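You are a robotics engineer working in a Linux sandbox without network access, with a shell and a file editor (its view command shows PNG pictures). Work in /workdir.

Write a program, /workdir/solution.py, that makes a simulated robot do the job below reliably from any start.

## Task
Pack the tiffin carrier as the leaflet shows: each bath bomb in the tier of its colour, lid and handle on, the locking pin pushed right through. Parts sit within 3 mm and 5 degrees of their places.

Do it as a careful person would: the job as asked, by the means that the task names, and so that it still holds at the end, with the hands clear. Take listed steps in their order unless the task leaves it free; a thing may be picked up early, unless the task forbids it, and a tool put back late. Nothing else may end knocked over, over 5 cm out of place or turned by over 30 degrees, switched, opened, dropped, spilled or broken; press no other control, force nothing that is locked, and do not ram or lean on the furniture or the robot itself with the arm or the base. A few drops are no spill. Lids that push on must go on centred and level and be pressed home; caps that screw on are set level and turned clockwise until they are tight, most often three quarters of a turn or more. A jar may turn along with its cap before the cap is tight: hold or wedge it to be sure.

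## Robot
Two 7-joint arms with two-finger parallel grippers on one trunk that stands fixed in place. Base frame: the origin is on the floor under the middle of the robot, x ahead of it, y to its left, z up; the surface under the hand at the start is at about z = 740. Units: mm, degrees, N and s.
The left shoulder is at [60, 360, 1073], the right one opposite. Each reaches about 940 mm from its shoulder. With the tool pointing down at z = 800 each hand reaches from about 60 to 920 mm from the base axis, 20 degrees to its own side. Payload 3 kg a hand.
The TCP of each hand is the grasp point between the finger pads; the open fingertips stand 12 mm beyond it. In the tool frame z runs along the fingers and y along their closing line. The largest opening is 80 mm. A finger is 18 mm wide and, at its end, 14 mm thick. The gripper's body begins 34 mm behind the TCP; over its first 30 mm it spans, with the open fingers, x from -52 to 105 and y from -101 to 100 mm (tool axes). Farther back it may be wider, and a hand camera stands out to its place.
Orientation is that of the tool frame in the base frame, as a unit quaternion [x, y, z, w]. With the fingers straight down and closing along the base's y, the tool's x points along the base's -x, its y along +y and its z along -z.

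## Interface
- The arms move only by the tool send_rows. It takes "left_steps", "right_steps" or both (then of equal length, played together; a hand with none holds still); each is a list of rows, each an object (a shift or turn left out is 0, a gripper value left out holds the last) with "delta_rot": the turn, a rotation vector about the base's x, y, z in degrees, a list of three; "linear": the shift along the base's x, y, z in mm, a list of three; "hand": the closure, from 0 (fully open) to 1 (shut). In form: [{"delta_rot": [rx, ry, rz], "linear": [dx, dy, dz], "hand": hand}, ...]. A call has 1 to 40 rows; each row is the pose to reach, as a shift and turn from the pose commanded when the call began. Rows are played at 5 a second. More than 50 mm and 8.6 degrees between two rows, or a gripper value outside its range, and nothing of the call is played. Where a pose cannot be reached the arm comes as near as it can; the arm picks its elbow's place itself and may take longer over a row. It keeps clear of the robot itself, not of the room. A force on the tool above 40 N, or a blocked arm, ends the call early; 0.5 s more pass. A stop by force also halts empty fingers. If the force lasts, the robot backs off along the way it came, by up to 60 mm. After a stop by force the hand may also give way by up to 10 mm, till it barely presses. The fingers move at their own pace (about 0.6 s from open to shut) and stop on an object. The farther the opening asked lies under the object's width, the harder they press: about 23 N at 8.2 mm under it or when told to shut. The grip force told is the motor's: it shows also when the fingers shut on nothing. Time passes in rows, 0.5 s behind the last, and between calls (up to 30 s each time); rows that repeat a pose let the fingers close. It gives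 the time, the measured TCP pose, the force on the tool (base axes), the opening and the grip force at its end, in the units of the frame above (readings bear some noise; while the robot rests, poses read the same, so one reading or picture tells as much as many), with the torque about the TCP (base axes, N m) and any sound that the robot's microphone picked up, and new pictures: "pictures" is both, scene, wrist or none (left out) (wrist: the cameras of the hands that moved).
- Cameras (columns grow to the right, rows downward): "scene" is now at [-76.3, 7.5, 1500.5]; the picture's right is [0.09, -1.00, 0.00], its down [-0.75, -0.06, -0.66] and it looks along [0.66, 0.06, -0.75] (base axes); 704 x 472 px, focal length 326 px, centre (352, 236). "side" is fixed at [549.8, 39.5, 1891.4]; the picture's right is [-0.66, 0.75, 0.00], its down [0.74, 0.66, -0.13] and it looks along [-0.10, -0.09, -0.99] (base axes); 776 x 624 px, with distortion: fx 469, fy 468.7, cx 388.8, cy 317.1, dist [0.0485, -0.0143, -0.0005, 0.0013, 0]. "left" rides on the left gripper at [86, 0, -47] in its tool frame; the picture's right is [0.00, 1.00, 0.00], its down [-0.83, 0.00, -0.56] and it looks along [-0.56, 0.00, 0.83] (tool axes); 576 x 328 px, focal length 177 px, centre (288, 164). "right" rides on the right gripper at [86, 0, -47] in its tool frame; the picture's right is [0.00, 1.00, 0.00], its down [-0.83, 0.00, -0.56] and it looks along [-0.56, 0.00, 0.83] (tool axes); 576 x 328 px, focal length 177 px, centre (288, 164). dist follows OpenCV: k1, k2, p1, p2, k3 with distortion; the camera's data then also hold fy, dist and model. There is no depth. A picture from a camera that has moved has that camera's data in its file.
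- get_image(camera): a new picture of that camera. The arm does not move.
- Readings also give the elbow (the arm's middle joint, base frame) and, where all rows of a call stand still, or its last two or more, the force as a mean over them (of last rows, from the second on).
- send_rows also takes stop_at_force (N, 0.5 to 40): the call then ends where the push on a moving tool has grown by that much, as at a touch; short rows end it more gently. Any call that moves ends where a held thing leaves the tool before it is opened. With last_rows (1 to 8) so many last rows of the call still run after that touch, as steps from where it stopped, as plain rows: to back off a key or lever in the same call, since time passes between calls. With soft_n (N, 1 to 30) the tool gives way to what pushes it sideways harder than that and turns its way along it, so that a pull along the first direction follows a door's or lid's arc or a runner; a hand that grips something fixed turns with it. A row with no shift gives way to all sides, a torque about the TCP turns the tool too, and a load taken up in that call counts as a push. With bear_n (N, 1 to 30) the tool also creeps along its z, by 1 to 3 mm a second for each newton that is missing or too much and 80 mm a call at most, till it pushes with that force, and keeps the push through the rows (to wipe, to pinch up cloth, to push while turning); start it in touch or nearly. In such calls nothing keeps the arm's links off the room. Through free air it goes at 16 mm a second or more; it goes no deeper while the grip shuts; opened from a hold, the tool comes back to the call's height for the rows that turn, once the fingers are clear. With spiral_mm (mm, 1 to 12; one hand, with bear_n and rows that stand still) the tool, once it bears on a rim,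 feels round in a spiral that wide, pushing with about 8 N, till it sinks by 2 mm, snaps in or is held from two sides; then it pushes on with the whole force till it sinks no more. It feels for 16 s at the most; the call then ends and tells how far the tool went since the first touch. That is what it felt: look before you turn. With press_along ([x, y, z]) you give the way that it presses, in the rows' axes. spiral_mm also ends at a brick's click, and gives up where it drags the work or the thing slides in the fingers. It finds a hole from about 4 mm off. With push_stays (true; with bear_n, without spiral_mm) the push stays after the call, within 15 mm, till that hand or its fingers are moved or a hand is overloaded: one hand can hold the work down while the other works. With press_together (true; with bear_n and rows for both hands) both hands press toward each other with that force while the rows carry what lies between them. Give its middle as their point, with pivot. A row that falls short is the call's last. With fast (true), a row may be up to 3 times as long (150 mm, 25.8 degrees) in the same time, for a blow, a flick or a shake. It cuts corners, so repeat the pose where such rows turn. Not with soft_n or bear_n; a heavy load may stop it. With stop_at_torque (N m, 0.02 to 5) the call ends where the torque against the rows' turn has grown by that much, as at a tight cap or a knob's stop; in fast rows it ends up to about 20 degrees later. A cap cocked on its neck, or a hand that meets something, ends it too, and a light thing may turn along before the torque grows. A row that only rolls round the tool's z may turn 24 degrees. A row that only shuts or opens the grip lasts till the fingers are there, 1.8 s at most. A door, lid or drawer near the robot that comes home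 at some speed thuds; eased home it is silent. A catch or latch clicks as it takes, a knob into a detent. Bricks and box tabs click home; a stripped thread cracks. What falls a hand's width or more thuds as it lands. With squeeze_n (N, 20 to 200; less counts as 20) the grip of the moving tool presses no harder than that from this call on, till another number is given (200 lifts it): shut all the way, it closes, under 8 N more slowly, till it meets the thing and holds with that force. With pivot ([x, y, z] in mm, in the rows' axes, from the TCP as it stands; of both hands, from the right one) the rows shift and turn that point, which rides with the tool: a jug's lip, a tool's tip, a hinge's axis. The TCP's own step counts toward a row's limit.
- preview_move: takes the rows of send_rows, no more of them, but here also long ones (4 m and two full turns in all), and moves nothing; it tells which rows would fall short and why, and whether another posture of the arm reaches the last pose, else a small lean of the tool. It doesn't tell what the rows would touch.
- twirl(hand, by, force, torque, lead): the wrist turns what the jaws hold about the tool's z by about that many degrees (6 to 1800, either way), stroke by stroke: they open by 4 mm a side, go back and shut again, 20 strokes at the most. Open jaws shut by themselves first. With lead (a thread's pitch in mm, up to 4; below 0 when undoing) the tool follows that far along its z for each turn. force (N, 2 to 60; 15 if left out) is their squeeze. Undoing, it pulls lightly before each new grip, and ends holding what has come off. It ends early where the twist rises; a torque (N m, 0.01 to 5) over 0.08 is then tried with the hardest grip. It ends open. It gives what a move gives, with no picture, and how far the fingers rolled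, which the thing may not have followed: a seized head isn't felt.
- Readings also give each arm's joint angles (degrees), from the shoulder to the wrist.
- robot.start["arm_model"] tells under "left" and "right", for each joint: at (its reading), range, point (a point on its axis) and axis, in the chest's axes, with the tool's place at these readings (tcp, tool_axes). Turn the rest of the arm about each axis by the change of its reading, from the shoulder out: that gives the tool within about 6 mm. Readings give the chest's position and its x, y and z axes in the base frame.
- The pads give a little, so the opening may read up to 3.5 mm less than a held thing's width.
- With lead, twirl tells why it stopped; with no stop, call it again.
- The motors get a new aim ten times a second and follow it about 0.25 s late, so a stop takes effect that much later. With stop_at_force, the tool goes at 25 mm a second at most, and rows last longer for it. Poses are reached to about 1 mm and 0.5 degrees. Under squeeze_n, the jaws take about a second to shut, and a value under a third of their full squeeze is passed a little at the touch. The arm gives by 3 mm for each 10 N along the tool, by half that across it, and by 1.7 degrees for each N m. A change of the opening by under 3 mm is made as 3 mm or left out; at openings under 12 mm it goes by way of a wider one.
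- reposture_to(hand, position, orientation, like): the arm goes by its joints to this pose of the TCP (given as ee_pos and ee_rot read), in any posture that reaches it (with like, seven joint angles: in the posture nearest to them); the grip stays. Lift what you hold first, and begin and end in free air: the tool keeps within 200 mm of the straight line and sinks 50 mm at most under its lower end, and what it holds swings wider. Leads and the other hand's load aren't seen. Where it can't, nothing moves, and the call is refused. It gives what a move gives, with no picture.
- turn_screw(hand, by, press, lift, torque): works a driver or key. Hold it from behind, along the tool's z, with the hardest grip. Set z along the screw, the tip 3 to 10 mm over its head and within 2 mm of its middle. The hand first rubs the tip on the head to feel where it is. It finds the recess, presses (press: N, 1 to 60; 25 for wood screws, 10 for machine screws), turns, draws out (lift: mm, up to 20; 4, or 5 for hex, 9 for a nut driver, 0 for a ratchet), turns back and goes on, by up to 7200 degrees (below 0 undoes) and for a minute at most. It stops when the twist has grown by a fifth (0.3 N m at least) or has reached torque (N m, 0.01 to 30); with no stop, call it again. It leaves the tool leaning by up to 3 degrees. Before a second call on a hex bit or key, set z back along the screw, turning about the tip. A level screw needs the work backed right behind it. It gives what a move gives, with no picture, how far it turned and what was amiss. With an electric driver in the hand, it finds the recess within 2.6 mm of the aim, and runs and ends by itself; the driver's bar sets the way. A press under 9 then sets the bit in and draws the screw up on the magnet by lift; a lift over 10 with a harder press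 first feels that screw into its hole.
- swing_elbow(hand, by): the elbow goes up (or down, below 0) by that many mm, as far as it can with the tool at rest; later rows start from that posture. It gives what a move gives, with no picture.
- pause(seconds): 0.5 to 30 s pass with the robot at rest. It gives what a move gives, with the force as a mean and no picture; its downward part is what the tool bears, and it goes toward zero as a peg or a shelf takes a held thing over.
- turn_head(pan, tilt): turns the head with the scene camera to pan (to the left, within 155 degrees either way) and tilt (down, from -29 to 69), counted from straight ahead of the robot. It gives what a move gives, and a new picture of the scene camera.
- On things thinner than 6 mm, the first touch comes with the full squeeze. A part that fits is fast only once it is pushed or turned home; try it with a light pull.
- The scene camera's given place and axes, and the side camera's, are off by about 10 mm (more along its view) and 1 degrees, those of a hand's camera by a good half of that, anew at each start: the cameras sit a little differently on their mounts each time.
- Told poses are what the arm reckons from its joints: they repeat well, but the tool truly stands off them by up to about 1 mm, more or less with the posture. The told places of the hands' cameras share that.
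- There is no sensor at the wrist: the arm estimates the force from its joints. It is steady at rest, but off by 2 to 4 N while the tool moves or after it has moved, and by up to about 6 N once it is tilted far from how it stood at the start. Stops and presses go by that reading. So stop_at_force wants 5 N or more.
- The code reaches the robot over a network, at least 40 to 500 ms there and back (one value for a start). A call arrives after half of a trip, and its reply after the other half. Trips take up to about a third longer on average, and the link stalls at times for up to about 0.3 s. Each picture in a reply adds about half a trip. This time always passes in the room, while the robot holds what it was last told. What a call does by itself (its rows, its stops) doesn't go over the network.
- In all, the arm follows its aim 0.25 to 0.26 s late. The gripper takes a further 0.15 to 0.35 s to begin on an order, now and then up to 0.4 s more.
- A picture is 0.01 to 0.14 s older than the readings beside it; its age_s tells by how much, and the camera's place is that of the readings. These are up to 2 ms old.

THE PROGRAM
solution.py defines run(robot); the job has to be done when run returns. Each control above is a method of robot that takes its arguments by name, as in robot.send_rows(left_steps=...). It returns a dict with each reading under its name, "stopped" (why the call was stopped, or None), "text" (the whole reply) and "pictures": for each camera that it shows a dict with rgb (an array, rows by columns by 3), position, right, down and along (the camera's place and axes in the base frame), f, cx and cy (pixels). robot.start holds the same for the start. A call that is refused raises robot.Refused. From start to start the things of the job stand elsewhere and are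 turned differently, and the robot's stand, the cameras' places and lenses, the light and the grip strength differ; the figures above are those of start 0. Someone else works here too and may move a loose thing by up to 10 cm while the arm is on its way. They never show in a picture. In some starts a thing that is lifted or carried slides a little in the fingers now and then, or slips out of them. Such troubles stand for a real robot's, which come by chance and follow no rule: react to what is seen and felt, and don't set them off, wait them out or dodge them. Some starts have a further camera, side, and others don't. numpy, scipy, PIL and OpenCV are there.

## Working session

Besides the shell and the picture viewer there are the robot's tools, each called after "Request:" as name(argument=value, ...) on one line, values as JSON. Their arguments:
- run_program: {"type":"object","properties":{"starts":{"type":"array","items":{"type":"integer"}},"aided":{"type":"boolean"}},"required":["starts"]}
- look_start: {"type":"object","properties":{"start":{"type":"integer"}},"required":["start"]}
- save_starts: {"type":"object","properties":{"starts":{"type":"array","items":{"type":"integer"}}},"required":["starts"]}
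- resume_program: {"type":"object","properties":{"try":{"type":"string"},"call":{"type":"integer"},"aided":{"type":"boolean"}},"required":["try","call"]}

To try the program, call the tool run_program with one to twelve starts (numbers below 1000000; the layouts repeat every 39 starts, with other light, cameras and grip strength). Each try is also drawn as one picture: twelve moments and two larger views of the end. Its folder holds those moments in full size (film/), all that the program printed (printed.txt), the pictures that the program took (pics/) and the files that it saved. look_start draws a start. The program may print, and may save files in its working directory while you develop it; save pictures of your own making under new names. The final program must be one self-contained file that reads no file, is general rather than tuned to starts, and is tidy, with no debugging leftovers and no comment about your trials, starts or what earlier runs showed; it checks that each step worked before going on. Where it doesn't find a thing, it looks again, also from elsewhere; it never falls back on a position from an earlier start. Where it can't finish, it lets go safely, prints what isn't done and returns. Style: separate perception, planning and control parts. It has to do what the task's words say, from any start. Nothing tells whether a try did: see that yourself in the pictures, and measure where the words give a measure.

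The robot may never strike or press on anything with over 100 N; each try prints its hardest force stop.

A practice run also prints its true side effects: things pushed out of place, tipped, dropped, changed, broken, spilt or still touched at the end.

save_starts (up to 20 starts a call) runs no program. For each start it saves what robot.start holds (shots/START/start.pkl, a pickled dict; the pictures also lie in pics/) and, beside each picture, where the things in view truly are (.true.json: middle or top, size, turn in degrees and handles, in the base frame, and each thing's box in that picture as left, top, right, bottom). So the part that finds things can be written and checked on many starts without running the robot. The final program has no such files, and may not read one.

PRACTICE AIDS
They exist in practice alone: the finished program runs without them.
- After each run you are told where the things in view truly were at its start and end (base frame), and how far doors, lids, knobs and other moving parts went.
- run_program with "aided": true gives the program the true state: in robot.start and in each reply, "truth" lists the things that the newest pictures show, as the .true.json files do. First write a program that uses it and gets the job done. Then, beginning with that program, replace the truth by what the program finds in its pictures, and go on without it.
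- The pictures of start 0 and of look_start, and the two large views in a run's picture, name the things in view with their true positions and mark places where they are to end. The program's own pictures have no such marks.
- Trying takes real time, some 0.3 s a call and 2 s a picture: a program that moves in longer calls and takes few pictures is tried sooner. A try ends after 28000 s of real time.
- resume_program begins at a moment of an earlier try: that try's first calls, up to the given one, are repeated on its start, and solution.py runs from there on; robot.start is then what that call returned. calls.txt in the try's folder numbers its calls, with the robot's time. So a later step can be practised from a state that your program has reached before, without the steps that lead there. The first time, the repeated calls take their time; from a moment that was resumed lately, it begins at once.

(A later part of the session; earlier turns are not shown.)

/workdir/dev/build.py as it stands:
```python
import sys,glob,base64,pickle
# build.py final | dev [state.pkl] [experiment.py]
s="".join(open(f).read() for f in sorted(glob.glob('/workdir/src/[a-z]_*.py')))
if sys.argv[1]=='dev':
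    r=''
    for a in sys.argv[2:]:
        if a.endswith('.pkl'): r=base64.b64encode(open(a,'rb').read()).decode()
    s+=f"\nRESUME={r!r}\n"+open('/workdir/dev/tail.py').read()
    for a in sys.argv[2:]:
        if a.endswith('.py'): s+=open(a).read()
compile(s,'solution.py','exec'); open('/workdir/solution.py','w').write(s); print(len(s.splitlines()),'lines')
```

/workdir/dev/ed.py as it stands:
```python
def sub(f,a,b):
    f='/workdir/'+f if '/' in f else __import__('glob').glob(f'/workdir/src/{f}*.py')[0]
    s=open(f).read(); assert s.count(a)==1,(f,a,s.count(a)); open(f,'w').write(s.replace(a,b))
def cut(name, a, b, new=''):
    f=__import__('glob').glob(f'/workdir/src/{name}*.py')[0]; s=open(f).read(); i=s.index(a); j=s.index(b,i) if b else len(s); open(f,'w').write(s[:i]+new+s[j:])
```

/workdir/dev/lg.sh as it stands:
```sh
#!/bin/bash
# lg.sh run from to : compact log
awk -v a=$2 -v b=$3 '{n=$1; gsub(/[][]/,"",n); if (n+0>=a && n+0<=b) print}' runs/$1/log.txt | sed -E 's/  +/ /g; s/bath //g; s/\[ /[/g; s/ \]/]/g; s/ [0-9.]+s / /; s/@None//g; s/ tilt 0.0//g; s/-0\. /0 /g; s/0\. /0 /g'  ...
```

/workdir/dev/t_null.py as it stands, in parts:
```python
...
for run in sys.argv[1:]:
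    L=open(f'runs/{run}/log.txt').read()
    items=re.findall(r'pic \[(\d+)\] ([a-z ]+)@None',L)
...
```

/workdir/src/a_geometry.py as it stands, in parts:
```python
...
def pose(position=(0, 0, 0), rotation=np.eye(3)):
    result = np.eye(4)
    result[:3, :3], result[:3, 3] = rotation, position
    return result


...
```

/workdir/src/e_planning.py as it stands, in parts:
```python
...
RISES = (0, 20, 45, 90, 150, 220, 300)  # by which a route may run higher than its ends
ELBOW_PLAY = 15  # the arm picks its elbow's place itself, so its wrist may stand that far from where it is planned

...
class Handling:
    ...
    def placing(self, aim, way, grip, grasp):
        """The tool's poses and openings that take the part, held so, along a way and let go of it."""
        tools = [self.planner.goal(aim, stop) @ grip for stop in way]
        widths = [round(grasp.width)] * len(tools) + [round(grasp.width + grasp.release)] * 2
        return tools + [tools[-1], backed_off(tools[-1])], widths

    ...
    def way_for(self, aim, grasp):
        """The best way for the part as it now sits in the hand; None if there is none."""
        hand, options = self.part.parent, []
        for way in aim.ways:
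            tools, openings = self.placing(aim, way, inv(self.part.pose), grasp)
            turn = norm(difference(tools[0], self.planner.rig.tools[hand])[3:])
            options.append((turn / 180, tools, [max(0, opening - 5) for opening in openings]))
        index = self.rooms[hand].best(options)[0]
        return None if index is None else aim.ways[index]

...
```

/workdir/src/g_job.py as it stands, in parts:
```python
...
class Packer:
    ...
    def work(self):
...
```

```bash
cd /workdir && cat src/c_perception.py src/c_scene.py | head -330
```

```text
# ======================================================================================
# Perception
# ======================================================================================

# Each material's hues, as (log red/green, log green/blue) less the table's own.
PALETTE = {
    "table": [(0.0, 0.0)],
    "green": [(-0.91, 0.13), (-0.68, 0.0)],
    "blue": [(-0.72, -0.66), (-0.55, -0.53)],
    "pink": [(0.5, -0.55), (0.25, -0.46)],
    "brass": [(-0.1, 0.46), (0.15, 0.5), (-0.05, 0.8)],
    "red": [(0.75, -0.45), (1.0, -0.4)],
    "grip": [(0.2, -0.12), (0.35, -0.1)],
    "white": [(-0.26, -0.23)],
    "wood": [(-0.03, 0.17)],
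}
LOOKS_LIKE = {"yellow": "brass", "steel": "white", "paper": "white"}
CONFUSED_WITH = {"pink": ("red",), "brass": ("wood",)}


def sample(image, pixels, border=0.0):
    """The image's values at pixel positions of any shape, interpolated."""
    flat = pixels.reshape(-1, 2).astype(np.float32)
    width = 1024
    grid = np.zeros(((len(flat) // width + 1) * width, 2), np.float32)
    grid[:len(flat)] = flat
    values = cv2.remap(image, grid.reshape(-1, width, 2), None, cv2.INTER_LINEAR, borderValue=(border,) * 3)
    return values.reshape((-1,) + image.shape[2:])[:len(flat)].reshape(pixels.shape[:-1] + image.shape[2:])


class Eye:
    """What is known of one hand's camera: how it really sits on its mount, and how it shows the table's colour."""

    def __init__(self):
        self.correction = np.eye(4)
        self.table_hues = []


class View:
    """One picture of a hand's camera, with the state of both hands at that moment."""

    def __init__(self, picture, eye, hand, tools, openings):
        axes = np.column_stack([picture["right"], picture["down"], picture["along"]])
        self.told = pose(picture["position"], Rotation.from_matrix(axes).as_matrix())
        self.focal, self.middle = picture["f"], np.array([picture["cx"], picture["cy"]]) - 0.5
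        self.rgb = np.asarray(picture["rgb"], np.float32)
        self.eye, self.hand, self.tools, self.openings = eye, hand, tools, openings
        self.arm_error, self.maps = np.zeros(6), {}
        logs = np.log(cv2.GaussianBlur(self.rgb, (0, 0), 0.7) + 4)
        self.hue = logs[..., :2] - logs[..., 1:]
        if len(eye.table_hues) < 6:
            brown = self.hue[(np.abs(self.hue - (0.36, 0.32)) < 0.22).all(-1)]
            if len(brown) > 0.15 * self.hue[..., 0].size:
                eye.table_hues.append(np.median(brown, 0))

    @property
    def camera(self):
        return self.told @ self.eye.correction

    def nudge(self, step):
        """Corrects the told pose of the hand that took the picture."""
        motion = moved(self.told, step) @ inv(self.told)
        self.told, self.tools[self.hand] = motion @ self.told, motion @ self.tools[self.hand]
        self.arm_error = self.arm_error + step

    def place(self, thing):
        return thing.placed(self.tools)

    def project(self, points):
        return self.pixels(carry(inv(self.camera), points))

    def pixels(self, local):
        pixels = local[..., :2] / np.maximum(local[..., 2:], 1.0) * self.focal + self.middle
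        return np.where(local[..., 2:] > 10, pixels, -1e3)

    def rays(self, pixels):
        flat = np.column_stack([(pixels - self.middle) / self.focal, np.ones(len(pixels))])
        return unit(flat @ self.camera[:3, :3].T)

    @cached_property
    def open_sight(self):
        """1 where the picture isn't covered by the camera's own hand."""
        mask = np.ones(self.rgb.shape[:2], np.float32)
        for solid in fingers(round(self.openings[self.hand])):
            outline = cv2.convexHull(self.project(carry(self.tools[self.hand], solid.corners)).astype(np.int32))
            cv2.fillConvexPoly(mask, outline, 0.0)
        mask[-16:] = 0
        return cv2.erode(mask, np.ones((5, 5)), borderValue=0)

    @cached_property
    def palette_gaps(self):
        hue = self.hue - np.median(self.eye.table_hues or [(0.3, 0.32)], 0).astype(np.float32)
        red, blue = cv2.split(hue)
        return {name: np.minimum.reduce([cv2.magnitude(red - a, blue - b) for a, b in hues])
                for name, hues in PALETTE.items()}

    def material(self, name):
        """How much each pixel looks like the material, from 0 to 1."""
        name = LOOKS_LIKE.get(name, name)
        if name not in self.maps:
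            ignored = {name, *CONFUSED_WITH.get(name, ())}
            rival = np.minimum.reduce([gap for other, gap in self.palette_gaps.items() if other not in ignored])
            self.maps[name] = np.clip(0.5 + (rival - self.palette_gaps[name]) / 0.2, 0, 1) * self.open_sight
        return self.maps[name]

    def trace(self, pixels, things):
        """The range and the material of what the models put at each pixel."""
        rays, eye = self.rays(pixels), self.camera[:3, 3]
        ranges, materials = np.full(len(rays), np.inf), np.full(len(rays), "", "U8")
        bodies = [(thing.solids, self.place(thing)) for thing in things]
        bodies += [(hand_solids(self.openings[hand]), tool) for hand, tool in self.tools.items() if hand != self.hand]
        for solids, frame in bodies:
            local_eye, local_rays = carry(inv(frame), eye), rays @ frame[:3, :3]
            for solid in solids:
                hits = solid.first_hit(local_eye, local_rays)
                materials[hits < ranges] = LOOKS_LIKE.get(solid.material, solid.material)
                ranges = np.minimum(ranges, hits)
        return ranges, materials


class Contour:
    """The stretches of a thing's outline that one view should show against some other material."""

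    def __init__(self, view, thing, things):
        self.view, self.thing = view, thing
        frame, camera = view.place(thing), view.camera
        pieces = [solid.outline(carry(inv(frame), camera[:3, 3]), view.focal) for solid in thing.solids]
        local, tangents, outward = (np.vstack(part) for part in zip(*pieces))
        materials = np.repeat([LOOKS_LIKE.get(s.material, s.material) for s in thing.solids], [len(p[0]) for p in pieces])
        points = carry(frame, local)
        pixels = view.project(points)
        along = unit(view.project(carry(frame, local + 0.1 * tangents)) - pixels)
        normals = along[:, ::-1] * (1, -1)
        normals *= np.sign(((view.project(carry(frame, local + 0.1 * outward)) - pixels) * normals).sum(1))[:, None]
        keep = np.flatnonzero(sample(view.open_sight, pixels) > 0.99) if len(pixels) else []
        if len(keep):
            own_range = norm(points[keep] - camera[:3, 3], axis=1)
            probes = np.vstack([pixels[keep] + reach * normals[keep] for reach in (-0.4, 1.0, 2.5)])
            ranges, seen = (v.reshape(3, -1) for v in view.trace(probes, things))
            in_front = ranges < own_range - 4
            visible = (seen[0] == materials[keep]) & ~(in_front[0] & in_front[1])
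            keep = keep[visible & (seen[1:] != materials[keep]).all(0) & ~in_front[1:].any(0)]
        self.local, self.normals, self.materials = local[keep], normals[keep], materials[keep]

    def __len__(self):
        return len(self.local)

    def contrast(self, pixels, reach):
        """How much more the inner side of each outline point looks like its material than the outer side."""
        result = np.zeros(pixels.shape[:-1], np.float32)
        for name in np.unique(self.materials):
            mine, image = self.materials == name, self.view.material(name)
            at, step = pixels[..., mine, :], self.normals[mine] * reach
            result[..., mine] = sample(image, at - step) - sample(image, at + step)
        return result

    def measure(self, reach):
        """Looks across the outline for the picture's edge. Gives its offset in pixels, and a weight."""
        pixels = self.view.project(carry(self.view.place(self.thing), self.local))
        steps = np.arange(-reach - 1.5, reach + 1.6, 0.5)
        line = pixels[:, None] + steps[:, None] * self.normals[:, None]
        sideways = self.normals[:, None, ::-1] * (1, -1)
        colours = sum(sample(self.view.rgb, line + k * sideways) for k in (-1, 0, 1)) / 3
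        slopes = (colours[:, 4:] + colours[:, 3:-1] - colours[:, 1:-3] - colours[:, :-4]) / 2
        slopes /= colours.mean(1, keepdims=True) + 12
        shade = slopes.mean(-1)
        strength = np.sqrt(((slopes - shade[..., None]) ** 2).sum(-1) + (0.5 * shade) ** 2)
        likeness = self.contrast(line[:, 2:-2].transpose(1, 0, 2), 1.5).T
        left, peak, right = strength[:, :-2], strength[:, 1:-1], strength[:, 2:]
        weights = (peak >= left) * (peak > right) * np.clip(peak / 0.08, 0, 1) * np.clip(likeness[:, 1:-1] * 2, 0, 1)
        best = (weights * np.sqrt(peak) / (1 + (steps[3:-3] / reach) ** 2)).argmax(1)
        left, peak, right, weights = (v[np.arange(len(best)), best] for v in (left, peak, right, weights))
        fine = np.clip(0.25 * (right - left) / np.maximum(2 * peak - left - right, 1e-6), -0.25, 0.25)
        return steps[3:-3][best] + fine, weights

    def gradients(self):
        """The outline points in the base frame, and the pixels that each moves outward per mm along the base's axes."""
        camera = self.view.camera
        points = carry(self.view.place(self.thing), self.local)
        local = carry(inv(camera), points)
        depth_part = -(self.normals * local[:, :2]).sum(1) / local[:, 2]
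        return points, (np.column_stack([self.normals, depth_part]) * self.view.focal / local[:, 2:]) @ camera[:3, :3].T


def levers(points, gradients, frame, origin):
    """Pixels per mm and per degree of a motion about the origin, in the axes of the frame."""
    turning = np.radians(np.cross(points - origin, gradients))
    return np.hstack([gradients @ frame[:3, :3], turning @ frame[:3, :3]])


# How far a fit may move a thing, in mm and degrees along and about its parent's axes.
STANDING = np.array([4, 4, 0.05, 0.02, 0.02, 4])
LOOSE = np.array([3, 3, 3, 3, 3, 3])
GRIPPED = np.array([1.2, 1.5, 2.5, 2, 3, 1.5])
# The share of a thing's outline that has to lie on edges of the picture: anywhere, and where it is expected.
SEEN, FAINT = 0.45, 0.33
LEAST_OUTLINE = 20  # with fewer points of its outline in view, a thing counts as out of sight


class Scene:
    """All things of the job, and the means to find them and to measure their poses in pictures."""

    def __init__(self):
        self.frame, self.lid, self.handle, self.pin = make_frame(), make_lid(), make_handle(), make_pin()
        self.rest, self.leaflet = make_rest(), make_leaflet()
        self.tiers, self.bombs = [make_tier(c) for c in COLOURS], [make_bomb(c) for c in COLOURS]
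        self.parts = [*self.tiers, *self.bombs, self.lid, self.frame, self.handle, self.pin]
        self.things = [*self.parts, self.rest, self.leaflet]

    def known(self):
        return [thing for thing in self.things if thing.known]

    def members(self, thing):
        """The thing and all that it carries."""
        return [member for member in self.known() if thing in member.lineage]

    def held(self):
        return next((part for part in self.parts if part.parent in HANDS), None)

    def slack(self, thing, views):
        """Height and lean are left to a fit only where they are open, and on the table only with several pictures."""
        if thing is self.pin and all(view.hand == thing.parent for view in views):
            return GRIPPED * (1, 1, 0.4, 1, 0.1, 1)  # its own hand's camera sees it edge on
        if thing.parent in HANDS:
            return GRIPPED
        return LOOSE if thing.parent is self.frame or (thing.perches and len(views) > 2) else STANDING

    def fit(self, views, things, reaches=(4, 2.5, 1.5), calibrate=False):
        """Moves the things till their outlines lie on the pictures' edges; with calibrate the cameras' mounts, too.

        Every picture but the last is allowed a small error of its arm's pose."""
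        eyes = list({view.eye for view in views}) if calibrate else []
        slots = {item: 6 * k + np.arange(6) for k, item in enumerate([*things, *eyes, *views])}
        spreads = [self.slack(thing, views) for thing in things] + [np.repeat((6.0, 0.7), 3)] * len(eyes)
        total = np.zeros(6 * len(slots))
        for view in views:
            doubt = 1 if calibrate else 0.001 if view is views[-1] else 1 if view.hand == views[-1].hand else 3
            spreads.append(np.repeat((0.35, 0.05), 3) * doubt)
            total[slots[view]] = view.arm_error
        stiffness = np.concatenate(spreads) ** -2.0
        for thing in things:
            if thing.parent in HANDS:
                total[slots[thing]] = difference(thing.pose @ inv(thing.gripped), np.eye(4))
        members = [member for member in self.known() if any(thing in member.lineage for thing in things)]
        for reach in reaches:
            contours = [Contour(view, member, self.known()) for view in views for member in members]
            terms = [self.linearised(contour, reach, slots) for contour in contours if len(contour) >= 5]
            step = np.zeros_like(total)
            for tolerance in (reach, reach / 2, reach / 3, reach / 4):
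                matrix, pull = np.diag(stiffness), -stiffness * total
                for columns, slopes, offsets, weights in terms:
                    weights = weights / (1 + ((offsets - slopes @ step[columns]) / tolerance) ** 2) / 0.8 ** 2
                    # An outline that is half a pixel too wide or too narrow all round says little about the range.
                    weighted = (slopes - weights @ slopes / (weights.sum() + 0.5 ** -2)) * weights[:, None]
                    matrix[np.ix_(columns, columns)] += weighted.T @ slopes
                    pull[columns] += weighted.T @ offsets
                step = np.linalg.solve(matrix, pull)
            for thing in things:
                pivot = np.eye(4) if thing.parent in HANDS else thing.pose
                thing.pose = moved(pivot, step[slots[thing]]) @ inv(pivot) @ thing.pose
                if self.slack(thing, views) is STANDING and not thing.perches:
                    height = TABLE if thing.parent is None else TIER_FLOOR
                    thing.pose = shift(*thing.pose[:2, 3], height) @ spin(Z, bearing(thing.pose[:, 0]))
            for eye in eyes:
                eye.correction = moved(eye.correction, step[slots[eye]])
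            for view in views:
                view.nudge(step[slots[view]])
            total += step

    @staticmethod
    def linearised(contour, reach, slots):
        """A contour's offsets from the picture's edges, and how they change with the unknowns that bear on them."""
        view = contour.view
        points, gradients = contour.gradients()
        blocks = {}
        for thing in filter(slots.__contains__, contour.thing.lineage):
            parent = thing.parent_pose(view.tools)
            blocks[thing] = levers(points, gradients, parent, (parent if thing.parent in HANDS else view.place(thing))[:3, 3])
        if view.eye in slots:
            blocks[view.eye] = -levers(points, gradients, view.told, view.camera[:3, 3])
        if contour.thing.holder != view.hand:
            blocks[view] = -levers(points, gradients, np.eye(4), view.camera[:3, 3])
        return np.concatenate([slots[item] for item in blocks]), np.hstack(list(blocks.values())), *contour.measure(reach)

    def support(self, views, thing, tolerance=1.5):
        """The share of the visible outline of a thing and its load that lies on edges, and that outline's length."""
        hits = length = 0
        for view, member in itertools.product(views, self.members(thing)):
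            contour = Contour(view, member, self.known())
            if len(contour):
                offsets, weights = contour.measure(max(2, tolerance))
                hits, length = hits + ((np.abs(offsets) < tolerance) & (weights > 0.25)).sum(), length + len(contour)
        return hits / (length + 5), length

    def likeness(self, thing):
        """The thing with its load as one body, whose topmost member comes first."""
        members = self.members(thing)
        if len(members) <= 1:
            return thing
        tools = dict.fromkeys(HANDS, np.eye(4))
        frames = {member: inv(thing.placed(tools)) @ member.placed(tools) for member in members}
        members.sort(key=lambda member: -carry(frames[member], member.solids[0].centre)[2])
        solids = [solid.at(frames[member]) for member in members if member not in self.bombs for solid in member.solids]
        return Thing(thing.name, solids, twins=thing.twins)

    def adopt(self, views, thing, matches):
        """Fits the thing from the likeliest of some (score, pose). Leaves it at the best, and gives its support."""
        matches, best = sorted(matches, key=lambda match: -match[0])[:3], (0.0, 0.0, None)
        for score, thing.pose in matches:
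            if score > 0.6 * matches[0][0]:
                self.fit(views, [thing], (6, 4, 2.5))
                if thing in self.tiers and thing.parent is None:
                    thing.pose = thing.pose @ spin(Z, lug_bearing(views, thing))
                    self.fit(views, [thing], (2,))
                share, length = self.support(views, thing, 2)
                share *= length >= LEAST_OUTLINE and not self.mistaken(views, thing, share)
                best = max(best, (share * score, share, thing.pose), key=lambda match: match[0])
        thing.pose = best[2]
        return best[1]

    def mistaken(self, views, thing, share):
        """Whether a round part was fitted to a spot of the table where the pictures show another that looks much the same."""
        radii = {part: np.ptp(part.corners[:, 1]) / 2 for part in (*self.bombs, *self.tiers, self.frame)
                 if part.known and part.parent is None}
        return thing in radii and any(
            rival is not thing and norm((rival.pose - thing.pose)[:2, 3]) < radius + radii[thing] - 8
            and self.support(views, rival, 3)[0] >= max(SEEN, 0.8 * share) for rival, radius in radii.items())

    def find(self, views, thing, around=None, radius=150, least=SEEN):
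        """Seeks a thing on the table, everywhere or near a point. Where it isn't found, the old belief stays."""
```

```bash
cd /workdir && python - <<'E'
exec(open('dev/ed.py').read())
sub('e_planning','''        hand, options = self.part.parent, []
        for way in aim.ways:
            tools, openings = self.placing(aim, way, inv''','''        hand, options = self.part.parent, []
        if aim.target in self.planner.scene.tiers and abs(self.part.pose[0, 3]) > OFF_CENTRE:
            return None
        for way in aim.ways:
            tools, openings = self.placing(aim, way, inv''')
sub('e_planning','''ELBOW_PLAY = 15''','''OFF_CENTRE = 2.5  # with a bath bomb that far from the middle of the pads, the fingers would jam in the tier
ELBOW_PLAY = 15''')
E
cat dev/x1.py; python dev/build.py dev runs/031_start17/state88.pkl dev/x1.py; sed -n '/def find(self/,$p' src/c_scene.py
```

```text
def experiment(p):
    rig, sc = p.rig, p.scene; hand = "left"; bomb, tier = sc.bombs[0], sc.tiers[0]
    def truth(tag):
        rig.view(hand); t = _truths(); b, ti = t["green bath bomb"], t["green tier"]
        _log(tag, "bomb", b["centre"], b["tilt"], "tier", ti["centre"], ti["yaw"], "tool", rig.tools[hand][:3, 3], "F", np.array(rig.reading[hand + "_contact_force"]))
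        return np.array(b["centre"], float), np.array(ti["centre"], float)
    rig.grip(hand, 0)
    R = pose(rotation=rig.tools[hand][:3, :3]); yaw = bearing(-R[:, 0])
    b, ti = truth("start")
    for force, want in ((6, (0, 0)), (4, (10, 0)), (3, (0, 0)), (8, (-8, 8)), (5, (0, 0)), (5, (0, -15)), (5, (0, 0))):
        top = from_above((b[0], b[1], TABLE + 29 + 12 + 3), yaw)
        rig.slide(hand, shift(z=25) @ top); rig.slide(hand, top, 8)
        d = np.r_[ti[:2] + want - b[:2], 0]
        rows = [{"linear": [0, 0, 0]}] * 8 + [{"linear": (d * k / 8).tolist()} for k in (1, 2, 3, 4, 5, 6, 7, 8, 8, 8)]
        rig.send(hand, rows, bear_n=force); _log("  dragged", force, d, rig.tools[hand][:3, 3] - top[:3, 3], np.array(rig.reading[hand + "_contact_force"]), rig.reading["clock"])
        rig.aims[hand] = rig.tools[hand]
        rig.slide(hand, shift(z=45) @ rig.aims[hand])
        b, ti = truth(f"after {force} want {want}")
    p.finish = lambda: None
1906 lines
    def find(self, views, thing, around=None, radius=150, least=SEEN):
        """Seeks a thing on the table, everywhere or near a point. Where it isn't found, the old belief stays."""
        before, body = (thing.parent, thing.pose), self.likeness(thing)
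        thing.parent = None
        matches = [climb(views, body, start, scatter_on_table) for start in sightings(views, body, around, radius)]
        if self.adopt(views, thing, matches) >= least:
            return True
        thing.parent, thing.pose = before
        return False

    def find_leaflet(self, views):
        """The leaflet stands behind the work and faces the robot. Its white alone doesn't tell it from a wall."""
        spots = np.array([shift(x, y, TABLE) @ spin(Z, yaw)
                          for x in range(600, 950, 7) for y in range(-300, 401, 50) for yaw in range(-114, -65, 4)])
        starts = spots[np.argsort(-resemblance(views, self.leaflet, spots))[:3]]
        self.adopt(views, self.leaflet, [climb(views, self.leaflet, start, scatter_on_table) for start in starts])

    def track(self, views, thing, drag=0):
        """Measures a thing that should be close to where it is believed, and gives its support and its outline's length.

        It may also have been dragged a part of the given way, or have slid down in the fingers; a tier on the table may
        have its lugs elsewhere. A fit from such a start has to be clearly the better one."""
        before, best = (thing.pose, thing.gripped), (-1,)
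        if thing.parent in HANDS:
            drag = views[-1].tools[thing.parent][2, :3] * -14
        trials = [(np.eye(4), (2.5, 1.5), 1.1), (np.eye(4), (6, 4, 2.5, 1.5), 1)]
        if norm(drag) > 5:
            trials += [(pose(drag * part), (4, 2.5, 1.5), 1) for part in (0.25, 0.5, 0.75, 1)]
        if thing in self.tiers and thing.parent is None:
            trials.append((thing.pose @ spin(Z, lug_bearing(views, thing)) @ inv(thing.pose), (4, 2.5, 1.5), 1))
        for motion, reaches, favour in trials:
            thing.pose, thing.gripped = (motion @ start for start in before)
            self.fit(views, [thing], reaches)
            share, length = self.support(views, thing)
            best = max(best, (favour * share * (length + 5), share, length, thing.pose, thing.gripped), key=lambda t: t[0])
            if share > 0.85 and length > 60:
                break
        _, share, length, *fitted = best
        thing.pose, thing.gripped = fitted if share >= FAINT and length >= LEAST_OUTLINE else before
        return share, length

    def empty_tiers(self, view):
        """Yields the tiers on the table that are believed empty and that the picture shows from close above."""
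        for tier in self.tiers:
            if self.members(tier) == [tier] and tier.parent is None:
                sight = view.camera[:3, 3] - tier.pose[:3, 3]
                if norm(sight) < 330 and angle_between(sight, Z) < 45 and self.track([view], tier)[0] >= SEEN:
                    yield tier

    def find_in_tier(self, view, bomb, tier):
        """Seeks a bath bomb in a tier. Either face shows as a disc of its colour, and in its own tier as a brighter one."""
        cell, others = 0.5, [thing for thing in self.known() if thing is not bomb]
        grid = np.mgrid[-50:50:cell, -50:50:cell].transpose(1, 2, 0)
        points = carry(view.place(tier), np.dstack([grid, np.full(grid.shape[:2], TIER_FLOOR + BOMB_TOP - 1)]))
        pixels, ranges = view.project(points), norm(points - view.camera[:3, 3], axis=-1)[::4, ::4]
        clear = view.trace(pixels[::4, ::4].reshape(-1, 2), others)[0].reshape(ranges.shape) > ranges
        clear = cv2.erode(np.kron(clear, np.ones((4, 4))) * sample(view.open_sight, pixels), np.ones((9, 9)))

        def mean(values, inner, outer):
            radii = norm(np.mgrid[-60:61, -60:61], axis=0) * cell
            ring = ((radii >= inner) & (radii < outer)).astype(float)
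            return cv2.filter2D(values * clear, -1, ring) / (cv2.filter2D(clear, -1, ring) + 1e-6)

        colour = bomb.solids[0].material
        brightness = np.log(sample(view.rgb, pixels).max(-1) + 10)
        signal = brightness if colour == tier.solids[0].material else sample(view.material(colour), pixels)
        score = np.maximum(*(mean(signal, edge - 2.5, edge) - mean(signal, edge, edge + 2.5) for edge in (23.5, 25)))
        best = np.unravel_index((score * (norm(grid, axis=-1) < 18)).argmax(), score.shape)
        found = score[best] > 0.28
        if found:
            bomb.parent, bomb.pose = tier, shift(*grid[best], TIER_FLOOR)
        return found

    def find_in_hand(self, views, part):
        """Seeks a part that may have slid or turned between the fingers."""
        before, body = part.pose, self.likeness(part)
        body.parent = part.parent
        score, part.gripped = climb(views, body, before, scatter_in_grip)
        found = self.adopt(views, part, [(score, part.gripped)]) >= SEEN
        part.pose = part.gripped = part.pose if found else before
        return found


@lru_cache(32)
def probes(thing):
    """For each material of a thing, points just inside and well outside its edges, with weights of either sign."""
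    groups, rng = {}, np.random.default_rng(0)
    for solid in thing.solids:
        start, end, first, second = solid.edges
        pick = rng.choice(len(start), 200, p=norm(end - start, axis=1) / norm(end - start, axis=1).sum())
        middle, outward = (start + end)[pick] / 2, unit(first + second)[pick]
        depth = np.clip(0.25 * solid.radius, 5, 25)
        inner = middle - outward * min(0.4 * thickness(solid), depth)
        outer = middle + outward * depth
        free = np.min([part.distance(outer) for part in thing.solids if part.material == solid.material], 0) > depth / 2
        count = int(np.clip(solid.radius * 1.2, 8, 70))
        groups.setdefault(solid.material, []).append(np.stack([inner[free][:count], outer[free][:count]], 1))
    pairs = {material: np.vstack(group) for material, group in groups.items()}
    shares = unit([len(pair) ** 0.25 for pair in pairs.values()]) ** 2
    return [(material, pair.reshape(-1, 3), np.tile((1, -1), len(pair)) * share / len(pair))
            for (material, pair), share in zip(pairs.items(), shares)]


def thickness(solid):
    return np.ptp(solid.corners @ solid.planes[:, :3].T, axis=0).min()


def resemblance(views, thing, poses):
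    """For each pose, how much more the thing's inside than its surroundings look like its materials."""
    total = np.zeros(len(poses))
    for view in views:
        frames = (inv(view.camera) @ thing.parent_pose(view.tools) @ poses).astype(np.float32)
        for material, points, weights in probes(thing):
            local = points.astype(np.float32) @ frames[:, :3, :3].transpose(0, 2, 1) + frames[:, None, :3, 3]
            total += sample(view.material(material), view.pixels(local)) @ weights
    return total


def sightings(views, thing, around, radius):
    """Yields a pose for each spot of the table over which the pictures show the thing's main material."""
    mark, cell = thing.solids[0], 5.0
    grid = np.mgrid[150:1150:cell, -650:750:cell].transpose(1, 2, 0)
    for stance in (*thing.stances, *thing.perches):
        centre = carry(stance, mark.centre)
        points = np.dstack([grid, np.full(grid.shape[:2], TABLE + centre[2])])
        pixels = [view.project(points) for view in views]
        votes = sum(sample(view.material(mark.material), at) for view, at in zip(views, pixels))
        votes /= sum(sample(view.open_sight, at) for view, at in zip(views, pixels)) + 0.5
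        size = 0.5 * mark.radius / cell
        votes = cv2.GaussianBlur(votes, (0, 0), size) - cv2.GaussianBlur(votes, (0, 0), 2 * size)
        if around is not None:
            votes[norm(grid - around[:2], axis=-1) > radius] = 0
        peaks = (votes == cv2.dilate(votes, np.ones((7, 7)))) & (votes > max(0.3 * votes.max(), 0.01))
        for spot in grid[peaks][np.argsort(-votes[peaks])[:4]]:
            yield shift(*(spot - centre[:2]), TABLE) @ stance


def scatter_on_table(thing, poses, scale, rng):
    """The poses, shifted and turned at random about the thing's main solid."""
    mark, count = thing.solids[0], len(poses)
    yaws = np.where(rng.random(count) < scale, rng.uniform(0, 360, count), rng.normal(0, 10 * scale, count))
    centres = poses[:, :3] @ (*mark.centre, 1)
    centres[:, :2] += rng.normal(0, scale * (4 + 0.15 * mark.radius), (count, 2))
    poses[:, :3, :3] = Rotation.from_rotvec(np.outer(yaws, Z), degrees=True).as_matrix() @ poses[:, :3, :3]
    poses[:, :3, 3] = centres - poses[:, :3, :3] @ mark.centre
    return poses


def scatter_in_grip(thing, poses, scale, rng):
    """The poses, slid and turned at random in the plane of the finger pads."""
    steps = rng.normal(0, scale, (len(poses), 6)) * (5, 0.5, 5, 2, 12, 2)
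    poses[:, :3] = Rotation.from_rotvec(steps[:, 3:], degrees=True).as_matrix() @ poses[:, :3]
    poses[:, :3, 3] += steps[:, :3]
    return poses


def climb(views, thing, start, scatter):
    """A random search from a pose toward more resemblance. Gives the best score and its pose."""
    rng, poses = np.random.default_rng(0), start[None]
    for scale in (1, 0.7, 0.5, 0.3, 0.15):
        parents = poses[rng.integers(len(poses), size=100 if thing.twins is ROUND else 240)]
        trials = np.vstack([poses, scatter(thing, parents, scale, rng)])
        scores = resemblance(views, thing, trials)
        poses = trials[np.argsort(-scores)[:8]]
    return scores.max(), poses[0]


def lug_bearing(views, tier):
    """How far the tier's lugs stand turned from where they are believed. They show as pairs of specks around it."""
    angles, body, total = np.radians(np.arange(0, 360, 2)), Solid("", disc(0, TIER_RIM + 1, 45.5)), np.zeros(180)
    rings = np.array([np.column_stack([radius * np.cos(angles), radius * np.sin(angles), np.full(180, height)])
                      for radius in (48, 50, 52) for height in (28, 32)])
    for view in views:
        frame = view.place(tier)
        eye, pixels = carry(inv(frame), view.camera[:3, 3]), view.project(carry(frame, rings))
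        clear = np.isinf(body.first_hit(eye, unit(rings.reshape(-1, 3) - eye))).reshape(-1, 180)
        clear &= sample(view.open_sight, pixels) > 0.99
        logs = np.log(sample(view.rgb, pixels) + 8)
        specks = np.minimum(norm(logs - median_filter(logs, (1, 21, 1), mode="wrap"), axis=-1), 0.5) * clear
        total += (specks - clear * specks.sum() / max(clear.sum(), 1)).mean(0) * min(1, 200 / norm(eye)) ** 2
    total = total[:90] + total[90:]
    return wrap(2.0 * (sum(np.roll(total, step) for step in (-6, -5, 5, 6)) - total).argmax(), 180)
```

```bash
cd /workdir && cat > dev/x2.py <<'E'
def experiment(p):
    p.steps = p.steps[:2]
    p.work()
E
python dev/build.py dev runs/031_start17/state88.pkl dev/x2.py
```

```text
1890 lines
```

Request:
resume_program(try="031_start17", call=92, aided=true)

```text
start 17: the program ran to its end; ended at 2591 s after 1270 calls; force stops 0; side effects: none; picture: runs/036_start17/film.png
truly, at the start (base frame, mm): tiffin frame middle [490.0, 141.0, 834.0], turned -1.0 degrees; green tier middle [614.0, 412.0, 759.0], turned 136.0 degrees; green bath bomb middle [366.0, -14.0, 751.0], turned -70.0 degrees; yellow tier middle [370.0, 284.0, 759.0], turned -47.0 degrees; yellow bath bomb middle [457.0, -226.0, 751.0], turned 158.0 degrees; pink tier middle [636.0, 110.0, 759.0], turned 39.0 degrees; pink bath bomb middle [393.0, -129.0, 751.0], turned -84.0 degrees; blue tier middle [383.0, 423.0, 759.0], turned -8.0 degrees; blue bath bomb middle [485.0, -1.0, 751.0], turned -15.0 degrees; tiffin lid middle [606.0, -227.0, 755.0], turned 72.0 degrees; tiffin handle middle [639.0, -53.0, 786.0], turned -87.0 degrees; locking pin middle [597.0, -59.0, 763.0], turned -87.0 degrees; handle rest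 middle [619.0, -55.0, 752.0], turned -87.0 degrees; leaflet middle [848.0, 86.0, 873.0], turned -84.0 degrees
truly, at the end (base frame, mm): tiffin frame middle [489.0, 140.0, 834.0], turned -2.0 degrees; green tier middle [503.0, 145.0, 789.0], turned -142.0 degrees; green bath bomb middle [509.0, 46.0, 751.0], turned -102.0 degrees; yellow tier middle [370.0, 284.0, 759.0], turned -47.0 degrees; yellow bath bomb middle [457.0, -226.0, 751.0], turned 158.0 degrees; pink tier middle [636.0, 110.0, 759.0], turned 39.0 degrees; pink bath bomb middle [393.0, -129.0, 751.0], turned -84.0 degrees; blue tier middle [383.0, 423.0, 759.0], turned -8.0 degrees; blue bath bomb middle [485.0, -1.0, 751.0], turned -15.0 degrees; tiffin lid middle [606.0, -227.0, 755.0], turned 72.0 degrees; tiffin handle middle [639.0, -53.0, 786.0], turned -87.0 degrees; locking pin middle [597.0, -59.0, 763.0], turned -87.0 degrees
calls 1358 pics 344 undone [green tier] troubles ['97:green bomb has moved', '167:green tier has left fingers', '235:green tier is nowhere to be seen', '301:green tier is nowhere to be seen', '369:green tier is nowhere to be seen', '442:green tier is nowhere to be seen', '512:green tier is nowhere to be seen', '578:green tier is nowhere to be seen'] moves ['162:leaflet:33']
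```

```bash
cd /workdir && dev/lg.sh 036_start17 108 180 'slide True' 200
```

```text
[109] pic [4] green bomb@left slip [0.1 0.2 1.2 -0.1 0.4 0.] sup 0.82/23 ERR [-0.6 0 -0.8]
[109] cpu 2s
[109] ADVANCE green bomb left []
[109] route left [613. 412. 809.] [613. 412. 829.] [367. 3. 803.] [1, 23] 8s
[112] go left [367. 3. 803.] [0.7 0.5] [29 20 18 142 -19 20 87] dq 21.0
[112] align [360 0 775.]
[113] pic [5] green bomb@left slip [0 -0.2 0.4 -0.9 3.2 -0.2] sup 0.86/72 ERR [-0.2 -0.5 -0.5]
[115] pic [6] green bomb@left slip [0 -0.1 0.5 -0.8 3.5 -0.1] sup 0.86/72 ERR [-0.5 -0.1 0.4] T3
[115] left [-0.5 0.1 -0.2 0.2 0 0.2]
[117] pic [7] green bomb@left slip [0 0 0.2 -0.8 4.6 -0.1] sup 0.85/73 ERR [-1.1 -0.3 0.3] T2
[118] grip left 50.5 -> 50.2 0.0
[120] pic [8] green bomb [360.9 0.7 740.] yaw 139.7 sup 0.90/66 ERR [-0.1 0.7 -0.8]
[120] cpu 9s
[120] ADVANCE green bomb None []
[121] grip left 62 -> 62.2 0.1
[121] route left [364. 3. 822.] [361. 1. 816.] [16] 0s
[124] elbow left 14 [30.2 4.3] [20 19 27 142 -22 23 -35]
[124] go left [361. 1. 816.] [0.4 0.4] [20 19 27 142 -22 23 -35] dq 30.0
[125] pic [9] green bomb [360.6 0.2 740.] yaw 139.6 sup 0.87/65 ERR [-0.4 0.2 -0.8]
[127] pic [9, 10] green bomb [360.6 0.6 740.] yaw 139.8 sup 0.91/139 ERR [-0.4 0.6 -0.8]
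[129] grip left 0 -> 47.7 43.5
[131] pic [11] green bomb@left slip [-0.3 0.1 -0.1 0.1 1.3 0.] sup 0.85/62 ERR [0 0.2 -0.9]
[131] cpu 1s
[131] ADVANCE green bomb left []
[131] route left [360 1. 796.] [360 1. 816.] [614. 413. 819.] [1, 27] 5s
[135] elbow left 30 [157.9 4.9] [-163 -28 159 125 22 31 -125]
[135] go left [614. 413. 819.] [0.3 0.1] [-163 -28 159 125 22 31 -125] dq 158.0
[135] align [0 0 58.]
[136] pic [12] green tier [613.6 412.9 740.] yaw 136.0 sup 0.94/124 ERR [0.6 -0.1 0.] -0.0
[136] left [-0.2 0.6 0.3 0.1 0 -0.1]
[138] at [-0.2 1.1 13.5] ERR [0.8 -0.2 0.] -0.3
[139] grip left 50.8 -> 50.7 0.0
[141] grip left 40 -> 39.7 0.1
[143] in_tier 14 green tier True [0 1.] ERR [-0.4 -0.2 -0.8]
[143] cpu True ERR [-0.4 -0.2 -0.8]
[143] ADVANCE green tier None []
[144] grip left 16 -> 15.7 0.1
[144] route left [613. 414. 829.] [400 430 1330.] [16] 0s
[146] elbow left 58 [23.1 4.8] [-34 -34 16 121 9 92 -33]
[147] go left [400 430 1330.] [0.6 0.2] [-36 -35 15 112 9 102 -22] dq 25.0
[147] route left [400 430 1331.] [584. 382. 838.] [16] 0s
[149] go left [584. 382. 838.] [0.7 0.3] [-28 21 24 132 -17 30 -34] dq 25.0
[150] pic [15] green tier [612.7 412.6 740.] yaw 136.2 sup 0.92/137 ERR [-0.3 -0.4 0.] 0.2
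[150] in_tier 15 green tier True [-0.5 1.] ERR [-0.6 -0.4 -0.8]
[152] pic [15, 16] green tier [612.9 413.1 740.] yaw 136.2 sup 0.93/276 ERR [-0.1 0.1 0.] 0.2
[154] grip left 0 -> 2.9 42.6
[156] pic [17] green tier@left slip [0.1 0 1.2 1. 0.1 0.1] sup 0.87/145 ERR [-0.1 -0.2 -0.4] -0.0 T1
[156] cpu 1s
[156] ADVANCE green tier left []
[156] route left [584. 383. 819.] [584. 383. 864.] [489. 113. 1000.] [489. 113. 980.] [2, 24, 1] 9s
[159] elbow left 23 [17.6 3.7] [4 37 18 95 -14 49 -96]
[161] go left [489. 113. 980.] [0.6 0.3] [-6 -2 35 136 3 46 -154] dq 35.0
[161] align [0 -70 195.2]
[162] TRUEMOVE leaflet [848. 86. 873. -84. 0.] -> [880 79. 873. -90 0.] tool [489.5 113.6 980.]
[162] pic [18] frame [490 140.6 740.] yaw -1.2 sup 0.84/118 ERR [0 -0.4 -0.1] -0.2
[162] pic [18] green tier@left slip [1.7 0.5 2.5 1.5 -1. 2.2] sup 0.88/141 ERR [-0.9 -0.9 -1.2] 0.6 T1
[164] pic [19] frame [489.5 140.8 740.] yaw -1.2 sup 0.89/116 ERR [-0.5 -0.2 -0.1] -0.2
[164] pic [19] green tier@left slip [1.8 0.1 1.4 1.8 -1. 2.2] sup 0.86/140 ERR [-0.9 -0.5 -0.6] 0.5
[166] pic [20] frame [489.6 141. 740.] yaw -1.1 sup 0.84/116 ERR [-0.4 0 -0.1] -0.1
[166] pic [20] green tier@left slip [2. 0.1 1.5 1.9 -1. 2.1] sup 0.86/143 ERR [-0.4 0.4 -1.1] -0.0
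[166] left [0.6 0.6 0.3 -0.1 -0.1 -0.1]
[167] STOPPED send_rows stopped in row 12 (left hand): the held thing left the tool; the commanded pose is now the
[167] SOUND ['heard: thud']
[167] slide False miss [0.8 17.1 -6.7 0 -0.1 -0.2] F [-0.3 0.4 1.2]
[167] align [0 0 170.2]
[167] LOSE green tier {'name': 'green tier', 'centre': [488.0, 135.0, 789.0], 'size': [108.0, 88.0, 38.0], 'yaw': -142.0, 'tilt': 89, 'foot_top_z': [743.0, 836.0]}
[167] TROUBLE the green tier has left the fingers
[167] ADVANCE green tier None [green tier]
[167] route left [488. 166. 962.] [488. 166. 982.] [407. 124. 962.] [407. 124. 942.] [1, 23, 1] 0s
[171] elbow left 18 [41.3 5.3] [-6 -16 41 150 15 43 23]
[172] go left [407. 124. 942.] [0.5 0.5] [-7 -13 42 151 14 40 24] dq 42.0
[173] route left [407. 124. 942.] [407. 124. 962.] [566. 96. 962.] [566. 96. 942.] [1, 26, 1] 1s
[178] go left [566. 96. 942.] [0.4 0.3] [-5 16 34 122 -12 46 -164] dq 34.0
[179] FIND [21, 22] green tier False ERR [-14.1 -21.1 -30.] -38.9 T90
[179] route left [566. 96. 942.] [566. 96. 962.] [503. 204. 962.] [503. 204. 942.] [1, 13, 1] 0s
```

View /workdir/runs/036_start17/film.png

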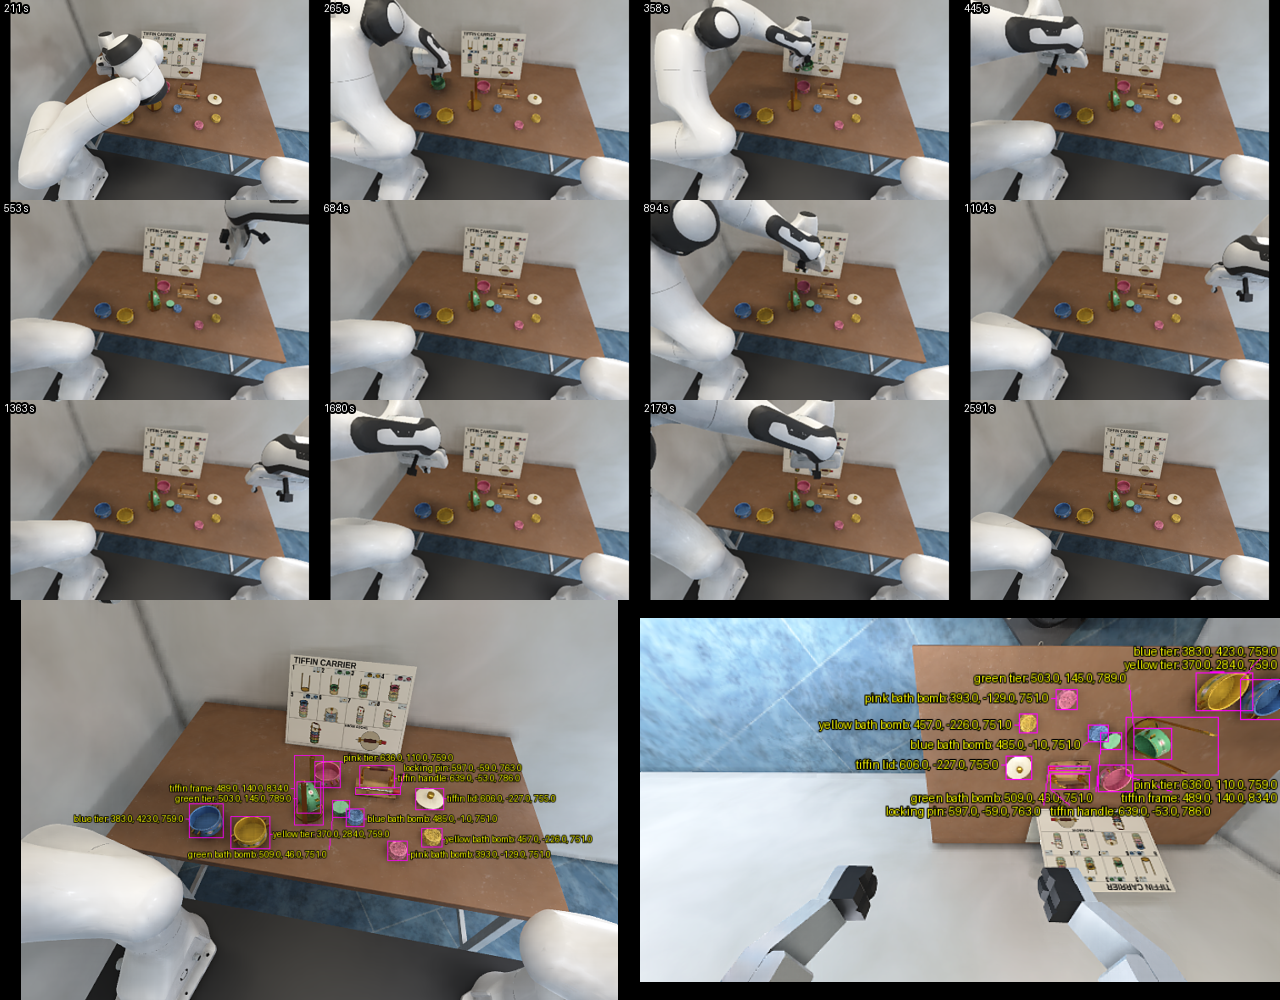

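```bash
cd /workdir && ls runs | wc -l && for d in runs/0[1-3]*; do if [ -f $d/log.txt ]; then grep -H -A6 "held thing left" $d/log.txt | grep "LOSE" | sed -E "s/runs\///; s/\/log.txt//; s/'size': \[[^]]*\], //; s/\{'name': '[^']*', //; s/, 'foot.*//; s/bath //" ; fi; done; ls -d runs/0[1-3]* | tr '\n' ' ' | sed 's/runs\///g; s/start//g'
```

```text
66
018_start0-[162]   LOSE yellow bomb
027_start4-[179]   LOSE pink bomb 'centre': [314.0, -46.0, 751.0], 'yaw': -1.0, 'tilt': 0
027_start6-[211]   LOSE pink bomb 'centre': [518.0, 55.0, 751.0], 'yaw': 119.0, 'tilt': 0
027_start7-[217]   LOSE pink tier 'centre': [457.0, -74.0, 759.0], 'yaw': 141.0, 'tilt': 0
027_start7-[271]   LOSE blue bomb 'centre': [318.0, 359.0, 758.0], 'yaw': -7.0, 'tilt': 0
028_start11-[101]   LOSE green bomb 'centre': [479.0, 185.0, 752.0], 'yaw': 155.0, 'tilt': 2
028_start37-[177]   LOSE pink bomb 'centre': [311.0, 92.0, 759.0], 'yaw': 116.0, 'tilt': 161
030_start37-[433]   LOSE blue tier 'centre': [666.0, 278.0, 759.0], 'yaw': 179.0, 'tilt': 0
030_start8-[85]   LOSE green tier 'centre': [715.0, 371.0, 759.0], 'yaw': -35.0, 'tilt': 0
030_start8-[443]   LOSE handle 'centre': [743.0, -257.0, 786.0], 'yaw': -122.0, 'tilt': 109
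030_start8-[512]   LOSE locking pin 'centre': [515.0, -150.0, 745.0], 'yaw': -28.0, 'tilt': 52
031_start11-[208]   LOSE yellow bomb 'centre': [300.0, -217.0, 751.0], 'yaw': -133.0, 'tilt': 0
031_start11-[313]   LOSE pink tier 'centre': [571.0, 182.0, 759.0], 'yaw': -63.0, 'tilt': 0
031_start11-[477]   LOSE blue bomb 'centre': [389.0, 375.0, 758.0], 'yaw': 65.0, 'tilt': 0
031_start11-[668]   LOSE locking pin 'centre': [424.0, -77.0, 751.0], 'yaw': -39.0, 'tilt': 9
031_start15-[232]   LOSE blue bomb 'centre': [347.0, 289.0, 758.0], 'yaw': -17.0, 'tilt': 0
031_start17-[289]   LOSE pink bomb 'centre': [392.0, -123.0, 751.0], 'yaw': -102.0, 'tilt': 0
031_start17-[345]   LOSE pink bomb 'centre': [395.0, -1.0, 751.0], 'yaw': -135.0, 'tilt': 0
031_start17-[394]   LOSE pink bomb 'centre': [633.0, 109.0, 758.0], 'yaw': -134.0, 'tilt': 0
031_start17-[665]   LOSE locking pin 'centre': [333.0, -32.0, 745.0], 'yaw': -9.0, 'tilt': 29
031_start18-[114]   LOSE green bomb 'centre': [623.0, 362.0, 751.0], 'yaw': -170.0, 'tilt': 0
031_start21-[302]   LOSE blue bomb 'centre': [507.0, 320.0, 758.0], 'yaw': -127.0, 'tilt': 0
031_start23-[229]   LOSE blue bomb 'centre': [458.0, -218.0, 751.0], 'yaw': -53.0, 'tilt': 0
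036_start17-[167]   LOSE green tier 'centre': [488.0, 135.0, 789.0], 'yaw': -142.0, 'tilt': 89
010_0 011_0 012_0 013_0 014_0 015_0 016_0 017_0 018_0 019_0 020_0 021_0 022_0 023_0 024_0 025_0 026_3 026_6 027_1 027_2 027_4 027_5 027_6 027_7 028_11 028_16 028_24 028_30 028_37 028_7 029_16 030_13 030_24 030_37 030_38 030_7 030_8 031_11 031_15 031_17 031_18 031_21 031_23 032_18 033_17 034_17 035_17 036_17 
```

```bash
cd /workdir && python dev/build.py dev
```

```text
1887 lines
```

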